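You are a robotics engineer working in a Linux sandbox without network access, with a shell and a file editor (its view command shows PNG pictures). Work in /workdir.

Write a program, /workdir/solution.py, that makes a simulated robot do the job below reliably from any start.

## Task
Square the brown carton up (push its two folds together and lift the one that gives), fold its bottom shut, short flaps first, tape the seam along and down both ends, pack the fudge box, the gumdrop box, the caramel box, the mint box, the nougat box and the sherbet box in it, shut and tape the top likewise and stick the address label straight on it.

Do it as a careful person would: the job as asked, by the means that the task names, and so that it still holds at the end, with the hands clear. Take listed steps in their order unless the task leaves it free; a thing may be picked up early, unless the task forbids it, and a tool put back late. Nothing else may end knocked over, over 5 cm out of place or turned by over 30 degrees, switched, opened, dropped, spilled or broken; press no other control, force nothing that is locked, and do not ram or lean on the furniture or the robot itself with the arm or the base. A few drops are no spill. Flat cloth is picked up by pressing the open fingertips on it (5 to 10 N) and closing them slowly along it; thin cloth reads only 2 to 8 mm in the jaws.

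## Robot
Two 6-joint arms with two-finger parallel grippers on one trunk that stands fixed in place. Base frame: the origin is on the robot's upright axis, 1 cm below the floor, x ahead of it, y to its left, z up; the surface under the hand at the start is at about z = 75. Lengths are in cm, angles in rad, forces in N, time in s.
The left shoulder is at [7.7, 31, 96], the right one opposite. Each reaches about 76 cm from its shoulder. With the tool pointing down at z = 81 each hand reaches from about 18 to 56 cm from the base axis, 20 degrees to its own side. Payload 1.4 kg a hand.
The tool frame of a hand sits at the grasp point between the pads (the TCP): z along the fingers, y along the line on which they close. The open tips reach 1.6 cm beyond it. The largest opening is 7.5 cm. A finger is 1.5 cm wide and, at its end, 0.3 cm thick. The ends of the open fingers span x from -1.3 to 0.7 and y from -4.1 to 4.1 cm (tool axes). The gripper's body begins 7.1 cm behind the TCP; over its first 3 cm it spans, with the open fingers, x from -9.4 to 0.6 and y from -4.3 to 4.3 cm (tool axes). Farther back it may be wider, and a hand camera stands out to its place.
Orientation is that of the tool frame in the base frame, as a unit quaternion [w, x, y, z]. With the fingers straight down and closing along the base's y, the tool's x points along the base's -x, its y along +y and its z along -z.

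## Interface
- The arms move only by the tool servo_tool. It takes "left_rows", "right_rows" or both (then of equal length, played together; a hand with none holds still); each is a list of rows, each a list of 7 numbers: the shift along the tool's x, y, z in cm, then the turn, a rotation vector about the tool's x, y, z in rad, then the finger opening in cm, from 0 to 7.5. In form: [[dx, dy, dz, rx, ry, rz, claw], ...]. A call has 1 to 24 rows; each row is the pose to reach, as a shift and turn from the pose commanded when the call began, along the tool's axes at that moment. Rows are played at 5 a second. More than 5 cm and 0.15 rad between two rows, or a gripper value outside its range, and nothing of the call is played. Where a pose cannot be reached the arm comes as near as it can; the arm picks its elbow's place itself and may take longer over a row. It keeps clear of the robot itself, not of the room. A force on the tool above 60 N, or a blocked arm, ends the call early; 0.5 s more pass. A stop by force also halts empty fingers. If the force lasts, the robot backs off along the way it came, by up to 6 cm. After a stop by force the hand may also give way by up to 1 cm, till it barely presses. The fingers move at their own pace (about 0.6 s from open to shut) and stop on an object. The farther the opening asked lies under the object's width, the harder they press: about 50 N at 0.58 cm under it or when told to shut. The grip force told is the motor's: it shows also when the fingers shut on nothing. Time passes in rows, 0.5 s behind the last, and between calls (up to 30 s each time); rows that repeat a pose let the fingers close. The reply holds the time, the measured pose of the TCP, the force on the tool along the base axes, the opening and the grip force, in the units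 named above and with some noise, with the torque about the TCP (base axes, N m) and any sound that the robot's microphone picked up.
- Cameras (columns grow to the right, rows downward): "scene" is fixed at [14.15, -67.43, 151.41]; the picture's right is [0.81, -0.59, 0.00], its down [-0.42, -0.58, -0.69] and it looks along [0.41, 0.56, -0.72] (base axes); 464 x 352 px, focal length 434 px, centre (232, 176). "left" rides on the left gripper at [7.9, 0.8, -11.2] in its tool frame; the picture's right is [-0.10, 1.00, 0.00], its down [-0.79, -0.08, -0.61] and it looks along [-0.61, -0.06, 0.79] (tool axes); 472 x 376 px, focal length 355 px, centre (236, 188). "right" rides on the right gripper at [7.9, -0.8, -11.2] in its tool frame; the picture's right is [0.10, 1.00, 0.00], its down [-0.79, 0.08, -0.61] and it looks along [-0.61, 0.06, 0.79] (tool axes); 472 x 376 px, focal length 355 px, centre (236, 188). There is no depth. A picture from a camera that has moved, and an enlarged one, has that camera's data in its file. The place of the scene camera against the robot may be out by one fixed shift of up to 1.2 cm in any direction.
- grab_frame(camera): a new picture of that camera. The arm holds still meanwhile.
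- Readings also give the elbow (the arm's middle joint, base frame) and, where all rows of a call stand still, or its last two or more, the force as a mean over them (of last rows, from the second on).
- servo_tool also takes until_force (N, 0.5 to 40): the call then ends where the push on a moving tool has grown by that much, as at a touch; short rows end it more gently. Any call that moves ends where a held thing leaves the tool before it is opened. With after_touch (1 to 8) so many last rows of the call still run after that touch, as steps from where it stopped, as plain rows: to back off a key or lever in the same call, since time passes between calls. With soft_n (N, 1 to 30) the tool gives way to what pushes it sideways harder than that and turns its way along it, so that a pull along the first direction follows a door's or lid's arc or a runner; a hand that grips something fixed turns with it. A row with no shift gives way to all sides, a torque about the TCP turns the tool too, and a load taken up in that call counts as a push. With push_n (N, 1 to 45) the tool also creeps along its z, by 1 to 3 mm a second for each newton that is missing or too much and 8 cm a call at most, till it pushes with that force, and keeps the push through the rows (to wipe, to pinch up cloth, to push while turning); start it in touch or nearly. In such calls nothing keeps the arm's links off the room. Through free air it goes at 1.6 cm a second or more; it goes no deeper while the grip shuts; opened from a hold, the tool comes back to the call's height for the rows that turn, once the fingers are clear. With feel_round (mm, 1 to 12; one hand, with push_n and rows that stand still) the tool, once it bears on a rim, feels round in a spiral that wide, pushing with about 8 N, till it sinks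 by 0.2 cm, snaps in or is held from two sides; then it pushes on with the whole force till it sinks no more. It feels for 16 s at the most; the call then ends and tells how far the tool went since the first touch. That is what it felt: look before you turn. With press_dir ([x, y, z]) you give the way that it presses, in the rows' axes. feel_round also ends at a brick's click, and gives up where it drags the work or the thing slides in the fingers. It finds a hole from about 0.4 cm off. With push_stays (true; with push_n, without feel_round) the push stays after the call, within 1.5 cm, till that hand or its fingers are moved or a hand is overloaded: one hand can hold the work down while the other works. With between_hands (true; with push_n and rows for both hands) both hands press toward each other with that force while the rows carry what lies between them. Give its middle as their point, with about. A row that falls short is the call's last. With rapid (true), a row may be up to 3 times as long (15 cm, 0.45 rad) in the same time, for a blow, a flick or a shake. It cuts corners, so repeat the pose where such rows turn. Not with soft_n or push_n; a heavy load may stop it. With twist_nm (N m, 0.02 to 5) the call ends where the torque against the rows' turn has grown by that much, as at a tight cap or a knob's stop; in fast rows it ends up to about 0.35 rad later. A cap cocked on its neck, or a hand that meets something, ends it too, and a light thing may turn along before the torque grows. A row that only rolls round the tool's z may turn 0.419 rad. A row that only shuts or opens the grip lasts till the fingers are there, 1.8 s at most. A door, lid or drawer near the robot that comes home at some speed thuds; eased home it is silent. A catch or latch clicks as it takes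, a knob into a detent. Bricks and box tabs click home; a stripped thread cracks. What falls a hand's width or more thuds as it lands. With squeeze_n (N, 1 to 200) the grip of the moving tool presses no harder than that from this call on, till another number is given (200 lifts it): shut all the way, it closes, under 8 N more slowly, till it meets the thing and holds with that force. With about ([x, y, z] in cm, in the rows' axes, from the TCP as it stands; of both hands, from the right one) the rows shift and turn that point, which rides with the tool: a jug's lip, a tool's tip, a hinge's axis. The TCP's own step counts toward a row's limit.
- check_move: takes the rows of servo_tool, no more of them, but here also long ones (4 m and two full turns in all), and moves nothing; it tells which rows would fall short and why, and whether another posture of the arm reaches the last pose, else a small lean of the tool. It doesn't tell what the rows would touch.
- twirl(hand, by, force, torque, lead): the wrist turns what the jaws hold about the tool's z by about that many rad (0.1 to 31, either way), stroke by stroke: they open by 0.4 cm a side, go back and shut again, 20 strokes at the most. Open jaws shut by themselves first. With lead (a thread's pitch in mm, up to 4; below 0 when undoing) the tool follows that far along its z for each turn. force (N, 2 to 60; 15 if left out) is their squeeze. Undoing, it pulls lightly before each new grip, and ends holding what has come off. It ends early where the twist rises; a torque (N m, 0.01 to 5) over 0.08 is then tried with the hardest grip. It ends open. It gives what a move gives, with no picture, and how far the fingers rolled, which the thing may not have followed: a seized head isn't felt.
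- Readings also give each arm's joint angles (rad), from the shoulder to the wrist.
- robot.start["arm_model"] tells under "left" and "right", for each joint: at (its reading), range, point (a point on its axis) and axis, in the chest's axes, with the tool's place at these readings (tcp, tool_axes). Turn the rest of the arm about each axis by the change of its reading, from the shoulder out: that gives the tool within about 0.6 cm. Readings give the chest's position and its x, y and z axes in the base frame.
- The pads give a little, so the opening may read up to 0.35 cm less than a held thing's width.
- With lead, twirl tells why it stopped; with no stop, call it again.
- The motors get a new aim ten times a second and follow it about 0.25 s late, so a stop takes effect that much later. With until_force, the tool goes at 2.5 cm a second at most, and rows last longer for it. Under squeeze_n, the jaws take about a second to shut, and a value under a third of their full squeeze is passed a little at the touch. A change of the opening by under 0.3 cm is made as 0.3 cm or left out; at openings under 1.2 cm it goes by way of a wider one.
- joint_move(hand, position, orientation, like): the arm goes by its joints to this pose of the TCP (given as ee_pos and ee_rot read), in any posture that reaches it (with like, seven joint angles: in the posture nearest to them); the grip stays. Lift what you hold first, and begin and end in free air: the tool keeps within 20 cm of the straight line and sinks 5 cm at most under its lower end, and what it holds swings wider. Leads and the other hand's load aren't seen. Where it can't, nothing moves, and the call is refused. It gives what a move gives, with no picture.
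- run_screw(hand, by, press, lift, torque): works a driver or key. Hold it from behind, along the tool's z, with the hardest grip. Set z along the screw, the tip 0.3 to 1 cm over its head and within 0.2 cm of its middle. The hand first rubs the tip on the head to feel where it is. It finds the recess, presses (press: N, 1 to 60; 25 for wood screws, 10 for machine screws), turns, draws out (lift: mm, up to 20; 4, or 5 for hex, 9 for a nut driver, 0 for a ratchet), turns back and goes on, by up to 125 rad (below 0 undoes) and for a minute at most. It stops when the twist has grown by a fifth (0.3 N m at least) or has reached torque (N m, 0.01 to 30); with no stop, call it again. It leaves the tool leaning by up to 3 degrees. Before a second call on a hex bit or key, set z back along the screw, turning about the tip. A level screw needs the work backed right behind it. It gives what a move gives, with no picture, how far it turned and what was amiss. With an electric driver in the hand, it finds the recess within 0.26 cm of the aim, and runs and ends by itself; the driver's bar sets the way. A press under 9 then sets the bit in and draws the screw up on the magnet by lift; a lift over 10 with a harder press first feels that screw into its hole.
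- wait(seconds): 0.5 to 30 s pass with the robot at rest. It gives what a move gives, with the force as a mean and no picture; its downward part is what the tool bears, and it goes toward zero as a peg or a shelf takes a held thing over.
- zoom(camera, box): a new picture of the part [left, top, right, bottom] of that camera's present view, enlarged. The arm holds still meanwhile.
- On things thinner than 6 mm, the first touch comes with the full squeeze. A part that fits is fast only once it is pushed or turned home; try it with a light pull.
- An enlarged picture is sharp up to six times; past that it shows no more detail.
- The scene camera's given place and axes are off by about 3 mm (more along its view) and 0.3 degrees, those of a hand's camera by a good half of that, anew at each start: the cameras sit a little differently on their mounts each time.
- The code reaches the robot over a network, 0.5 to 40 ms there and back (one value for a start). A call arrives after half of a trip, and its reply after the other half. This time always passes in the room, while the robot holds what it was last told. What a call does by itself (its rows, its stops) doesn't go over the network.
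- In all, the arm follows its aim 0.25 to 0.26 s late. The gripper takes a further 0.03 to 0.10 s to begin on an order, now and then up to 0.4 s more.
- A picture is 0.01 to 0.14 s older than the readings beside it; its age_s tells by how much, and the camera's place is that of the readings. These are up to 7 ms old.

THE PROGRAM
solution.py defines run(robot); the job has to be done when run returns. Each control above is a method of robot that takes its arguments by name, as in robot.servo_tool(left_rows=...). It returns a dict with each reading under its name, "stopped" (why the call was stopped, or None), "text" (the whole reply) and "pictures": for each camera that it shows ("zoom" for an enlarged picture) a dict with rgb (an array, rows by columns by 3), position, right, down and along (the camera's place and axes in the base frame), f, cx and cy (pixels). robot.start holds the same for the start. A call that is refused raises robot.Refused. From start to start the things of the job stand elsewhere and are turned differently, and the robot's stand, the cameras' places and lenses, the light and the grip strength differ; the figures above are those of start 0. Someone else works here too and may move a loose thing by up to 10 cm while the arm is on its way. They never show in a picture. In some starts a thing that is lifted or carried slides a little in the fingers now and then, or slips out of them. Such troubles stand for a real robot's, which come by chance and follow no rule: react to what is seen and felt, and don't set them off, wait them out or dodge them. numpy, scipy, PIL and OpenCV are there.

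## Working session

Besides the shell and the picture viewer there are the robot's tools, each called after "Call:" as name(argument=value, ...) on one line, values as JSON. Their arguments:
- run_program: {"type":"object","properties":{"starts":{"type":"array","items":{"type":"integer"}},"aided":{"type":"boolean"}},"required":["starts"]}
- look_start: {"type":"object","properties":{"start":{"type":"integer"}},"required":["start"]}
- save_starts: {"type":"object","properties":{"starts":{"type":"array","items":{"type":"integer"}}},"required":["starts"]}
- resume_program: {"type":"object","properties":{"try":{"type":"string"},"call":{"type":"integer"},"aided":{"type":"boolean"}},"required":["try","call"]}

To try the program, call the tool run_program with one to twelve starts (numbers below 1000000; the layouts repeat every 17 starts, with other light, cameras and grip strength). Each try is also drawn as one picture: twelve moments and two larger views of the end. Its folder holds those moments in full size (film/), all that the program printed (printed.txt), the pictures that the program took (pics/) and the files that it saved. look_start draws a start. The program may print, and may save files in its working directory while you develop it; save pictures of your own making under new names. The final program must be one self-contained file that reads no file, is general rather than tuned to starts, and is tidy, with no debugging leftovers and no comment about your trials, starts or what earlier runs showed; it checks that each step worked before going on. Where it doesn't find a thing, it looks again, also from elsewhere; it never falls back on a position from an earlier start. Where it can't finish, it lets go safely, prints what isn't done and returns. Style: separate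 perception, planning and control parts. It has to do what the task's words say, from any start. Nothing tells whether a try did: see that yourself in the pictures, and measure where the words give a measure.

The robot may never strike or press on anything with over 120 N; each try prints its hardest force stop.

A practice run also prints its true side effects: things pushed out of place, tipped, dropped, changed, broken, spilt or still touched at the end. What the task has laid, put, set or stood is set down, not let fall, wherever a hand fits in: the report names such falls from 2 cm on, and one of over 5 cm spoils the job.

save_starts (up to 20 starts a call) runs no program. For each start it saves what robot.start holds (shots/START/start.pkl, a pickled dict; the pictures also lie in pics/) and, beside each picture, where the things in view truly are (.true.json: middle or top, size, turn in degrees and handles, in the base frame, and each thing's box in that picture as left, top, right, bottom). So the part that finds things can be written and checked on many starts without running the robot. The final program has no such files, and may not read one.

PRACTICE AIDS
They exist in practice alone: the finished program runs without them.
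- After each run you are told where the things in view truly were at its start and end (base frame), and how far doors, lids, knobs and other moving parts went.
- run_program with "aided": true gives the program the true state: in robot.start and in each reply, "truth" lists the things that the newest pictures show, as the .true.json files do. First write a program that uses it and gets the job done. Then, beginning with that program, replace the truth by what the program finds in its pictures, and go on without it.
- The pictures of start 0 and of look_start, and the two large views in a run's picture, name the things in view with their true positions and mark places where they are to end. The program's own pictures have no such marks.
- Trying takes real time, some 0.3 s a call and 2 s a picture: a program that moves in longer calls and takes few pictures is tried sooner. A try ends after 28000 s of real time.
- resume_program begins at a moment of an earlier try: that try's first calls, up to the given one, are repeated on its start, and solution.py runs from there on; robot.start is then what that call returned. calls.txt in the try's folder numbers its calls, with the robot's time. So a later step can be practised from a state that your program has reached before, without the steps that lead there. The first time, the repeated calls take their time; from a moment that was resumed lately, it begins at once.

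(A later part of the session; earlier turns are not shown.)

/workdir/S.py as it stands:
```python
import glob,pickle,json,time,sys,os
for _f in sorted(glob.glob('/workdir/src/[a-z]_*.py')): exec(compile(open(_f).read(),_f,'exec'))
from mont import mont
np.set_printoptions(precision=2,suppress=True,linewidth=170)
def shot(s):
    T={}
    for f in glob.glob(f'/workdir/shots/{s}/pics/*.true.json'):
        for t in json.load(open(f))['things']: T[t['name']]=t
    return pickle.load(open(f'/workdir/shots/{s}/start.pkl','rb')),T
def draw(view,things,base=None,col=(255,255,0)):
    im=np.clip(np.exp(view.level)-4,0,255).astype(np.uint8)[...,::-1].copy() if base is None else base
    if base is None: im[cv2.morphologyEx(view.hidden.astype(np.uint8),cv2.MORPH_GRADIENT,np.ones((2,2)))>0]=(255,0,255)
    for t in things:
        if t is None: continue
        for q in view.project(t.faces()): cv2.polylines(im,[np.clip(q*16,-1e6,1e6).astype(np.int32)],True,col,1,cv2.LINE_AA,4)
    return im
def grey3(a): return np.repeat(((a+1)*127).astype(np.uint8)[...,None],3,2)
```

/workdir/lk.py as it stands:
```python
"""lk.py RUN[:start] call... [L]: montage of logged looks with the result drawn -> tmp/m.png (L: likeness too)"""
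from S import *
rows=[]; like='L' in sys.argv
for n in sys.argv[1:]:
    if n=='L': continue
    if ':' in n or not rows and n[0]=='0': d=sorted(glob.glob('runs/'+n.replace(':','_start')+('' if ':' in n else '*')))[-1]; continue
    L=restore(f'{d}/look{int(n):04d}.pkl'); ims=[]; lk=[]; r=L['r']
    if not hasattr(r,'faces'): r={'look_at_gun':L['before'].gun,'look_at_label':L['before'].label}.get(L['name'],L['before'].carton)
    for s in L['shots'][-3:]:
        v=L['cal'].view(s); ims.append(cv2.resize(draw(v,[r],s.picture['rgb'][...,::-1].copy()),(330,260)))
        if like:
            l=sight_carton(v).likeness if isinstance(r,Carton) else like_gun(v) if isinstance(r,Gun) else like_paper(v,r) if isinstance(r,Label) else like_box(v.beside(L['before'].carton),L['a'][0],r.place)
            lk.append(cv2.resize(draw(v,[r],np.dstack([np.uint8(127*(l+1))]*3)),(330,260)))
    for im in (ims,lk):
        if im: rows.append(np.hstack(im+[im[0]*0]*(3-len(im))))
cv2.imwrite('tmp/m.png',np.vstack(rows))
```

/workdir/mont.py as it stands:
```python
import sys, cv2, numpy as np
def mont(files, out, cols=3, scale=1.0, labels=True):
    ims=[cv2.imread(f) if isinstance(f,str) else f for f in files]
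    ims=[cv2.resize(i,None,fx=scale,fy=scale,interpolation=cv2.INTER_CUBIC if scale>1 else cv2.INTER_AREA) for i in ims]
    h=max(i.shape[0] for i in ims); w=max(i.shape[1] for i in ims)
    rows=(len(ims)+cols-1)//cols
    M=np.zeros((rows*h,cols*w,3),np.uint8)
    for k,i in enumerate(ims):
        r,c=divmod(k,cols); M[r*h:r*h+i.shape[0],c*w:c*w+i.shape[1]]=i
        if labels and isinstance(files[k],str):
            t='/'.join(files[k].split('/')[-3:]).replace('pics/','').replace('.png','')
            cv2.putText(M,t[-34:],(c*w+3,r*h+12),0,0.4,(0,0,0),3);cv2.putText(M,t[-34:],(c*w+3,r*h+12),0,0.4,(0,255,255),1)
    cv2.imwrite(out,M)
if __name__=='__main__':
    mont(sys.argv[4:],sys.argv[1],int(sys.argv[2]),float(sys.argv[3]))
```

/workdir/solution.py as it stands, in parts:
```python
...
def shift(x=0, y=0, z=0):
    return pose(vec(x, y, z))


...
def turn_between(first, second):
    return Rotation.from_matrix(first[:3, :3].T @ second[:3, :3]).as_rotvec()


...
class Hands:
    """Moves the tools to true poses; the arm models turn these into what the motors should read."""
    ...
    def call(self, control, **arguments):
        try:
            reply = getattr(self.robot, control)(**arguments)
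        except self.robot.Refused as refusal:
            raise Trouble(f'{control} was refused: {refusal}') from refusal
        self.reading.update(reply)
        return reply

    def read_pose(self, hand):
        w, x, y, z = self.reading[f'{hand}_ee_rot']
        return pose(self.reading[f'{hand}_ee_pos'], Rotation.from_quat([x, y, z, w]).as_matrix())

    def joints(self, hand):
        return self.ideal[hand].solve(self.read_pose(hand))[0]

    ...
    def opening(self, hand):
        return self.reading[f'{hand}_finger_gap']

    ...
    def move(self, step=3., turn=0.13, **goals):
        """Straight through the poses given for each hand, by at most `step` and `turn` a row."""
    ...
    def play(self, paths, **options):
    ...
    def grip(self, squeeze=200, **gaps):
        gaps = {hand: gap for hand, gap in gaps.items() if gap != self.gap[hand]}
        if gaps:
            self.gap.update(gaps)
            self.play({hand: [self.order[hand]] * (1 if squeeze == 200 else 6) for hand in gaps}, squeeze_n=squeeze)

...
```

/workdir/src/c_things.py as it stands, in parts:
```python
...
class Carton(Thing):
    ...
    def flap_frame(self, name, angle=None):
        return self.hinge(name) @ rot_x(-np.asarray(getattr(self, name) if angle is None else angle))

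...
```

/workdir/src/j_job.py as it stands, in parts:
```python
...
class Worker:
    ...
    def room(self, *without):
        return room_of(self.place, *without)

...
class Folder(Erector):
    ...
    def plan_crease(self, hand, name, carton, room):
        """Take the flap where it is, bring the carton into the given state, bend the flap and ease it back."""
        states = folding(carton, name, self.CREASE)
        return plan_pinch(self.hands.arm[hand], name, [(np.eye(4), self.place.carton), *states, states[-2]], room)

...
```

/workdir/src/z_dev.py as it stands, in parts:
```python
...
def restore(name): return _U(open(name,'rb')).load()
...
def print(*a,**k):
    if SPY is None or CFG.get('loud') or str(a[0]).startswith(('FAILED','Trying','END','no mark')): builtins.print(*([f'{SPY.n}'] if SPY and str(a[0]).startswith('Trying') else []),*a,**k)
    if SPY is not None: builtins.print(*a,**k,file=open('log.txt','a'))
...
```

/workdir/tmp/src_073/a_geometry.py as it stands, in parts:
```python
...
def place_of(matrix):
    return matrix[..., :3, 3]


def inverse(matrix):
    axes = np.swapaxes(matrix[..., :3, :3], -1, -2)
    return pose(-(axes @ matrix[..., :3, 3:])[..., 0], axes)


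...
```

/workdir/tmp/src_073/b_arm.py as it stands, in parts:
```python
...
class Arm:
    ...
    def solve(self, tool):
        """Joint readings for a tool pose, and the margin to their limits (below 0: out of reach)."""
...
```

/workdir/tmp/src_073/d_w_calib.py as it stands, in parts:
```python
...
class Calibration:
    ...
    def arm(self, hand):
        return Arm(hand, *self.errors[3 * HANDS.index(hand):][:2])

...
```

```bash
cd /workdir && export PYTHONPATH=$PYTHONPATH:. OMP_NUM_THREADS=1 OPENBLAS_NUM_THREADS=1 && cat > tmp/t1.py <<'E'
from S import *
for f in ['runs/074_start3/mark15.pkl']+sorted(glob.glob('runs/06[89]*/mark*.pkl'))[-3:]:
  try:
    J=restore(f)[0]; c=J.place.carton; print(f,c.R,c.L,c.lying)
    c=replace(c,R=0,L=0,N=0,F=0); J.place.carton=c
    for n in 'RL':
        T=J.plan_crease('right',n,c,J.room(c)); loc=inverse(c.flap_frame(n))@T[1]
        print(n,'tcp',place_of(loc),'z',loc[:3,2],'x',loc[:3,0],'q',J.hands.arm['right'].solve(T[[1,-3]])[0].round(2).tolist())
  except Exception as e: print(f,repr(e))
E
python tmp/t1.py; sed -n 637,652p runs/074_start3/calls.txt | tr '\n' ';'; ls runs/074_start3/film; tail -30 runs/074_start3/printed.txt | cut -c1-200
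```

```text
runs/074_start3/mark15.pkl 0.0 0.0 False
R tcp [-3.02  0.    6.33] z [ 0.41 -0.   -0.91] x [-0.91  0.   -0.41] q [[0.51, 0.72, 1.11, 0.93, -0.15, -0.43], [0.9, 0.51, 1.84, 0.06, 0.74, -0.54]]
L tcp [4.52 0.   6.33] z [-0.28  0.   -0.96] x [ 0.96  0.   -0.28] q [[1.05, 0.52, 1.4, 0.91, 0.05, 0.07], [0.65, 0.83, 1.21, 1.11, -0.86, -0.22]]
runs/068_start13/mark19.pkl 0.0 0.0 False
R tcp [-1.51 -0.    7.34] z [ 0.53 -0.   -0.85] x [-0.85  0.   -0.53] q [[0.48, 0.74, 1.15, 0.78, -0.3, -0.51], [0.86, 0.54, 1.92, -0.18, 0.55, -0.73]]
L tcp [3.02 0.   7.34] z [-0.41  0.   -0.91] x [ 0.91  0.   -0.41] q [[1.01, 0.49, 1.51, 0.73, -0.03, -0.05], [0.6, 0.86, 1.23, 0.96, -0.95, -0.22]]
runs/068_start13/mark20.pkl 0.0 0.0 False
R tcp [-1.51 -0.    7.34] z [ 0.53  0.   -0.85] x [-0.85 -0.   -0.53] q [[0.48, 0.73, 1.15, 0.78, -0.3, -0.51], [0.86, 0.54, 1.92, -0.18, 0.56, -0.73]]
L tcp [3.02 0.   7.34] z [-0.41 -0.   -0.91] x [ 0.91  0.   -0.41] q [[1.01, 0.49, 1.51, 0.73, -0.03, -0.05], [0.6, 0.86, 1.23, 0.96, -0.95, -0.21]]
runs/068_start13/mark21.pkl 0.0 0.0 False
R tcp [-1.51  0.    7.34] z [ 0.53 -0.   -0.85] x [-0.85 -0.   -0.53] q [[0.48, 0.74, 1.15, 0.78, -0.3, -0.51], [0.86, 0.54, 1.91, -0.17, 0.56, -0.73]]
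L tcp [3.02 0.   7.34] z [-0.41  0.   -0.91] x [ 0.91  0.   -0.41] q [[1.01, 0.49, 1.51, 0.73, -0.03, -0.05], [0.6, 0.85, 1.24, 0.95, -0.95, -0.21]]
637 1158.1 s servo_tool;638 1159.1 s servo_tool;639 1162.2 s servo_tool;640 1165.2 s servo_tool;641 1166.5 s servo_tool;642 1167.6 s servo_tool;643 1171.3 s servo_tool;644 1174.9 s wait;645 1176.2 s servo_tool;646 1177.1 s servo_tool;647 1178.3 s servo_tool;648 1181.9 s servo_tool;649 1181.9 s grab_frame;650 1184.0 s servo_tool;651 1184.0 s grab_frame;652 1184.0 s zoom;00_0s.png
01_35s.png
02_75s.png
03_132s.png
04_195s.png
05_273s.png
06_427s.png
07_596s.png
08_784s.png
09_917s.png
10_1073s.png
11_1224s.png
491 Trying again: the nougat box is not well in the hand
509 Trying again: the nougat box is not well in the hand
527 Trying again: the nougat box is not well in the hand
547 Trying again: the nougat box is not well in the hand
565 Trying again: the nougat box is not well in the hand
586 Trying again: a move was stopped: stopped in row 4 (left hand): the held thing left the tool; the commanded pose is now the measured one
FAILED fold the short top flaps 678 Trouble('it did not work in several tries') until:1917 < shape:1921 < fold_short_top_flaps:2390 < run:2721
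```

```bash
cd /workdir && ./lg 074:3 110 396 | grep -E "see|^#|tape|Trying|\[" | cut -c1-150 | grep -v "^[0-9]* \[" ; ./lg 074:2 176 260 | cut -c1-170
```

```text
122 see(50.4,9.1,-86) c2 | T(50.4,9.2,-86) t90 c2 
134 see(45.0,-3.9,-79) c2 | T(45.1,-3.8,-79) t90 c2 
144 see(42.9,-3.4,-81) c2 | T(43.1,-3.4,-80) t89 c2 
154 see(42.2,-4.6,-83) c2 | T(42.4,-4.7,-83) t90 c2 
174 see(41.8,-2.8,-84) c46 | T(41.9,-2.8,-83) t90 c45 
192 see(41.1,4.1,-84) c93 | T(41.2,3.9,-84) t90 c93 
#3 square the car @192 5s
209 see(40.2,-6.6,-41) c81 F-6 | T(40.1,-6.5,-41) t0 c81 bb-5
#4 stand it botto @209 1s
228 see(39.6,-6.2,-42) c80 R28 F-6 | T(39.6,-6.1,-42) t0 c81 bb-7 rb26
242 see(39.0,-7.5,-49) c84 R28 F-6 L24 | T(39.0,-7.4,-48) t0 c84 bb-7 lb24 rb26
253 see(40.1,-7.1,-49) c87 R92 F-6 L94 | T(40.0,-7.2,-48) t0 c88 bb-8 lb93 rb90
#5 fold the short @253 4s
267 see(41.7,-6.9,-41) c88 R92 F25 L94 | T(41.8,-6.9,-41) t0 c88 bb25 lb93 rb90
277 see(41.7,-7.2,-41) c88 R92 F53 L94 | T(41.7,-7.0,-41) t0 c88 bb53 lb93 rb90
290 see(41.3,-7.0,-43) c88 N25 R92 F53 L94 | T(41.3,-6.9,-43) t0 c88 bb53 fb25 lb93 rb90
301 see(41.5,-6.8,-44) c87 N50 R92 F53 L94 | T(41.5,-6.8,-43) t0 c88 bb53 fb53 lb93 rb90
#6 fold the long @301 4s
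317 start gun centre [-0.1 -0. -0.2] handle [ 5.9 -0.1 -0.1] roller [18.2 -0. -4.7] T(41.4,-6.8,-42) t0 c88 bb53 fb53 rb90
332 half gun centre [-0.4 -0.1 -0.2] handle [ 5.6 -0.2 0. ] roller [2.1 0.2 1. ] T(41.4,-6.9,-43) t0 c88 bb90 fb90 lb93 rb91
[345] heard: snap
350 end gun centre [-0.1 -0. -0.1] handle [ 5.9 -0.1 0.1] roller [-17.6 0. 6.7] T(41.5,-6.8,-43) t0 c88 bb90 fb90 lb93 rb91
361 see(41.4,-6.9,-43) c88 N114 R92 F93 L94 | T(41.5,-6.8,-43) t0 c88 bb90 bt6 fb90 lb93 rb91
tape [nan nan nan 68. 65. 56. 42. 25. 28. 29. 30. 77. 79. 71.]
#7 tape the botto @366 3s
379 see(49.8,0.4,-64) c92 | T(53.6,2.2,-63) t90 c88 bt4
#8 lay the carton @379 2s
395 see(40.9,3.9,-32) c91 F2 | T(40.8,3.5,-32) t0 c88 bt4
#9 stand it on it @395 1s
[182] right hand out of reach, approached as far as the arm can: row 12 (row 12: the arm would meet the robot's body; short by 1.6 cm and 0.087 ra
184 see(33.7,-13.3,-103) c2 | T(33.7,-13.3,-104) t90 c2 
196 see(31.0,-7.9,-80) c3 | T(30.9,-8.0,-80) t90 c2 
207 see(30.9,-8.5,-80) c3 | T(30.9,-8.8,-79) t90 c2 
218 see(30.9,-8.5,-79) c3 | T(30.9,-9.0,-78) t90 c2 
FAILED square the carton up 218 Trouble('it did not work in several tries') until:1917 < shape:1921 < square_up:2253 < run:2721
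219 end T(30.9,-9.0,-78) t90 c2 
```

```bash
cd /workdir && export PYTHONPATH=$PYTHONPATH:. OMP_NUM_THREADS=1 OPENBLAS_NUM_THREADS=1 && python lk.py 074:2 184 218; grep -i -A3 "side effect" runs/074_start2/*.txt | head -5 | cut -c1-300
```

```text
(no output)
```

View /workdir/tmp/m.png

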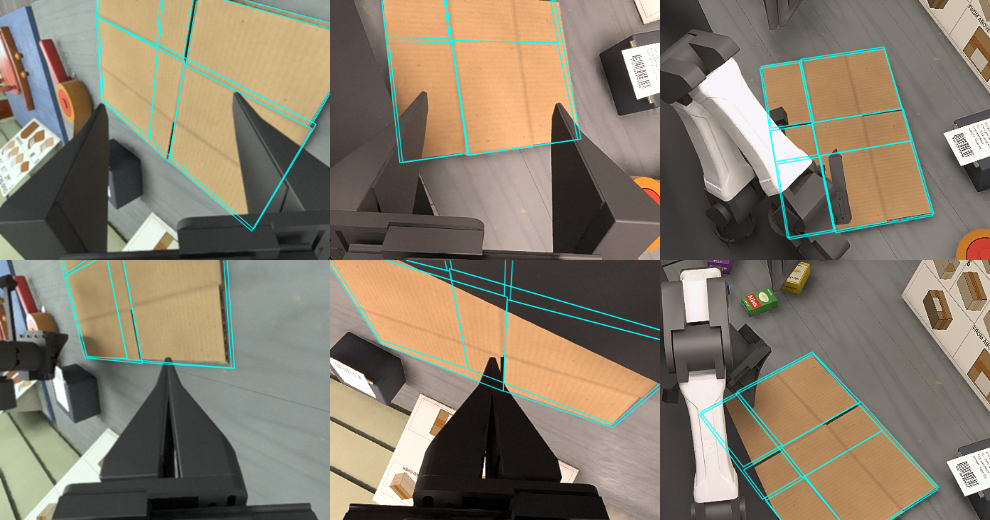

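```bash
cd /workdir && cat src/[a-h]_*.py > solution.py && cat >> solution.py <<'E'
def run(robot):
    np.set_printoptions(precision=2, suppress=True)
    h=Hands(robot)
    def st(t,r=None): print(t,'%.1f'%h.reading['clock'],place_of(h.order['left']),place_of(h.order['left']-h.read_pose('left')),turn_between(h.order['left'],h.read_pose('left')).round(3),h.opening('left'),[l[:150] for l in h.reading['text'].split('\n') if not l.startswith(('left_','right_','clock','chest','left joints allow','right joints allow'))][:2])
    def sync(**k):
        x,y,z,w=Rotation.from_matrix(h.order['left'][:3,:3]).as_quat()
        try: h.call('joint_move',hand='left',position=place_of(h.order['left']).tolist(),orientation=[float(v) for v in (w,x,y,z)],**k); st('sync')
        except Trouble as e: print(e)
    T=h.order['left'].copy(); T[:3,3]=[34,40,90]
    h.move(left=T); st('a')
    sync(like=h.joints('left').tolist())
    sync()
    h.move(left=shift(-11,0,-12)@T); st('into slab')
    h.move(left=T); st('back')
    sync()
    h.play({'left':[shift(3*i)@T for i in range(1,11)]}); st('far')
    h.move(left=T); st('back')
    sync()
    h.grip(7.5,left=0); st('slow')
    h.grip(left=7.5); st('open')
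    h.grip(12,left=0); st('12')
    h.grip(left=7.5); st('open')
    h.gap['left']=0; h.play({'left':[h.order['left']]},squeeze_n=7.5); st('one row')
E
```

```text
(no output)
```

Call:
run_program(starts=[13], aided=true)

```text
start 13: the program ran to its end; ended at 33 s after 14 calls; force stops 0; side effects: none; picture: runs/076_start13/film.png
truly, at the start (base frame, cm): brown carton middle [40.6, -4.5, 73.3], turned -95.0 degrees; fudge box middle [58.2, 24.9, 74.7], turned 73.0 degrees; brown carton inside top [36.2, -4.1, 81.9], turned -95.0 degrees; gumdrop box middle [30.4, 27.7, 74.4], turned 48.0 degrees; caramel box middle [35.7, 16.3, 74.6], turned -63.0 degrees; mint box middle [46.1, 28.1, 74.2], turned 93.0 degrees; nougat box middle [65.1, 12.2, 74.4], turned 136.0 degrees; sherbet box middle [58.8, -7.6, 74.5], turned -169.0 degrees; address label middle [55.5, -41.4, 80.6], turned -95.0 degrees; brown carton left bottom flap middle [32.0, -0.2, 74.0], turned to 0.0 degrees (shut 90.0, open 0.0); brown carton left wall middle [40.9, -1.0, 74.0], turned to 2.0 degrees (shut 90.0, open 0.0); brown carton front bottom flap middle [31.3, -3.7, 73.3], turned to 0.0 degrees (shut 90.0, open 0.0); brown carton back bottom flap middle [29.8, -20.6, 74.2], turned to 0.0 degrees (shut 90.0, open 0.0); brown carton left top flap middle [49.9, -1.7, 74.0], turned to 0.0 degrees (shut 90.0, open 0.0); brown carton right bottom flap middle [29.9, -24.1, 73.6], turned to -0.0 degrees (shut 90.0, open 0.0); brown carton back wall middle [39.2, -21.4, 74.2], turned to 178.0 degrees (shut 90.0, open 0.0)
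truly, at the end (base frame, cm): brown carton middle [40.6, -4.5, 73.3], turned -95.0 degrees; fudge box middle [58.2, 24.9, 74.7], turned 73.0 degrees; brown carton inside top [36.2, -4.1, 81.9], turned -95.0 degrees; gumdrop box middle [30.4, 27.7, 74.4], turned 48.0 degrees; caramel box middle [35.7, 16.3, 74.6], turned -63.0 degrees; mint box middle [46.1, 28.1, 74.2], turned 93.0 degrees; nougat box middle [65.1, 12.2, 74.4], turned 136.0 degrees; sherbet box middle [58.8, -7.6, 74.5], turned -169.0 degrees; address label middle [55.5, -41.4, 80.6], turned -95.0 degrees; brown carton front bottom flap middle [31.3, -3.7, 73.3], turned to 0.0 degrees (shut 90.0, open 0.0); brown carton left bottom flap middle [32.0, -0.2, 74.0], turned to 0.0 degrees (shut 90.0, open 0.0); brown carton back bottom flap middle [29.8, -20.6, 74.2], turned to 0.0 degrees (shut 90.0, open 0.0); brown carton right bottom flap middle [29.9, -24.1, 73.6], turned to -0.0 degrees (shut 90.0, open 0.0); brown carton left wall middle [40.9, -1.0, 74.0], turned to 2.0 degrees (shut 90.0, open 0.0); brown carton back wall middle [39.2, -21.4, 74.2], turned to 178.0 degrees (shut 90.0, open 0.0); brown carton right wall middle [38.9, -24.9, 73.6], turned to 2.0 degrees (shut 90.0, open 0.0)
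truly, parts that move: brown carton left bottom flap turns from 90 (shut) to 0 (open) degrees: 0 at the start, 0 to 0 on the way, 0 at the end; brown carton left wall turns from 90 (shut) to 0 (open) degrees: 2 at the start, 2 to 2 on the way, 2 at the end; brown carton front bottom flap turns from 90 (shut) to 0 (open) degrees: 0 at the start, 0 to 0 on the way, 0 at the end; brown carton back bottom flap turns from 90 (shut) to 0 (open) degrees: 0 at the start, 0 to 0 on the way, 0 at the end; brown carton left top flap turns from 90 (shut) to 0 (open) degrees: 0 at the start, 0 to 0 on the way, 0 at the end; brown carton right bottom flap turns from 90 (shut) to 0 (open) degrees: -0 at the start, -0 to -0 on the way, -0 at the end; brown carton back wall turns from 90 (shut) to 0 (open) degrees: 178 at the start, 178 to 178 on the way, 178 at the end; brown carton right wall turns from 90 (shut) to 0 (open) degrees: 2 at the start, 2 to 2 on the way, 2 at the end
a 2.6 [34. 40. 90.] [ 0.38 -0.1  -0.22] [-0.01  0.01 -0.  ] 7.49 []
joint_move was refused: like must be a list of 7 entries
sync 3.4 [34. 40. 90.] [ 0.34 -0.08 -0.2 ] [-0.01  0.01 -0.  ] 7.49 []
into slab 5.1 [23. 40. 78.] [-0.23 -0.18 -0.37] [-0.02 -0.   -0.  ] 7.49 []
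back 6.8 [34. 40. 90.] [ 0.32 -0.35 -0.04] [-0.01  0.    0.  ] 7.49 []
sync 7.6 [34. 40. 90.] [ 0.29 -0.37 -0.07] [-0.01 -0.    0.  ] 7.49 []
far 9.3 [64. 40. 90.] [13.52 -0.35 -0.83] [-0.02 -0.02  0.  ] 7.49 ['left hand out of reach, approached as far as the arm can: row 6 (row 6: joint 4 at its end (1 is at the shoulder); short by 1.6 cm and 0.0 rad)']
back 12.1 [34. 40. 90.] [13.41 -0.27  0.29] [-0.02  0.   -0.  ] 7.49 []
sync 13.2 [34. 40. 90.] [ 0.29 -0.27 -0.12] [-0.01  0.    0.  ] 7.49 []
slow 19.5 [34. 40. 90.] [ 0.13 -0.21 -0.06] [-0.01 -0.    0.  ] 0.07 []
open 20.7 [34. 40. 90.] [ 0.13 -0.21 -0.06] [-0.01 -0.    0.  ] 7.49 []
12 26.8 [34. 40. 90.] [ 0.13 -0.21 -0.06] [-0.01 -0.    0.  ] 0.07 []
open 28.0 [34. 40. 90.] [ 0.13 -0.21 -0.06] [-0.01 -0.    0.  ] 7.49 []
one row 33.3 [34. 40. 90.] [ 0.13 -0.21 -0.06] [-0.01 -0.    0.  ] 0.0 []
```

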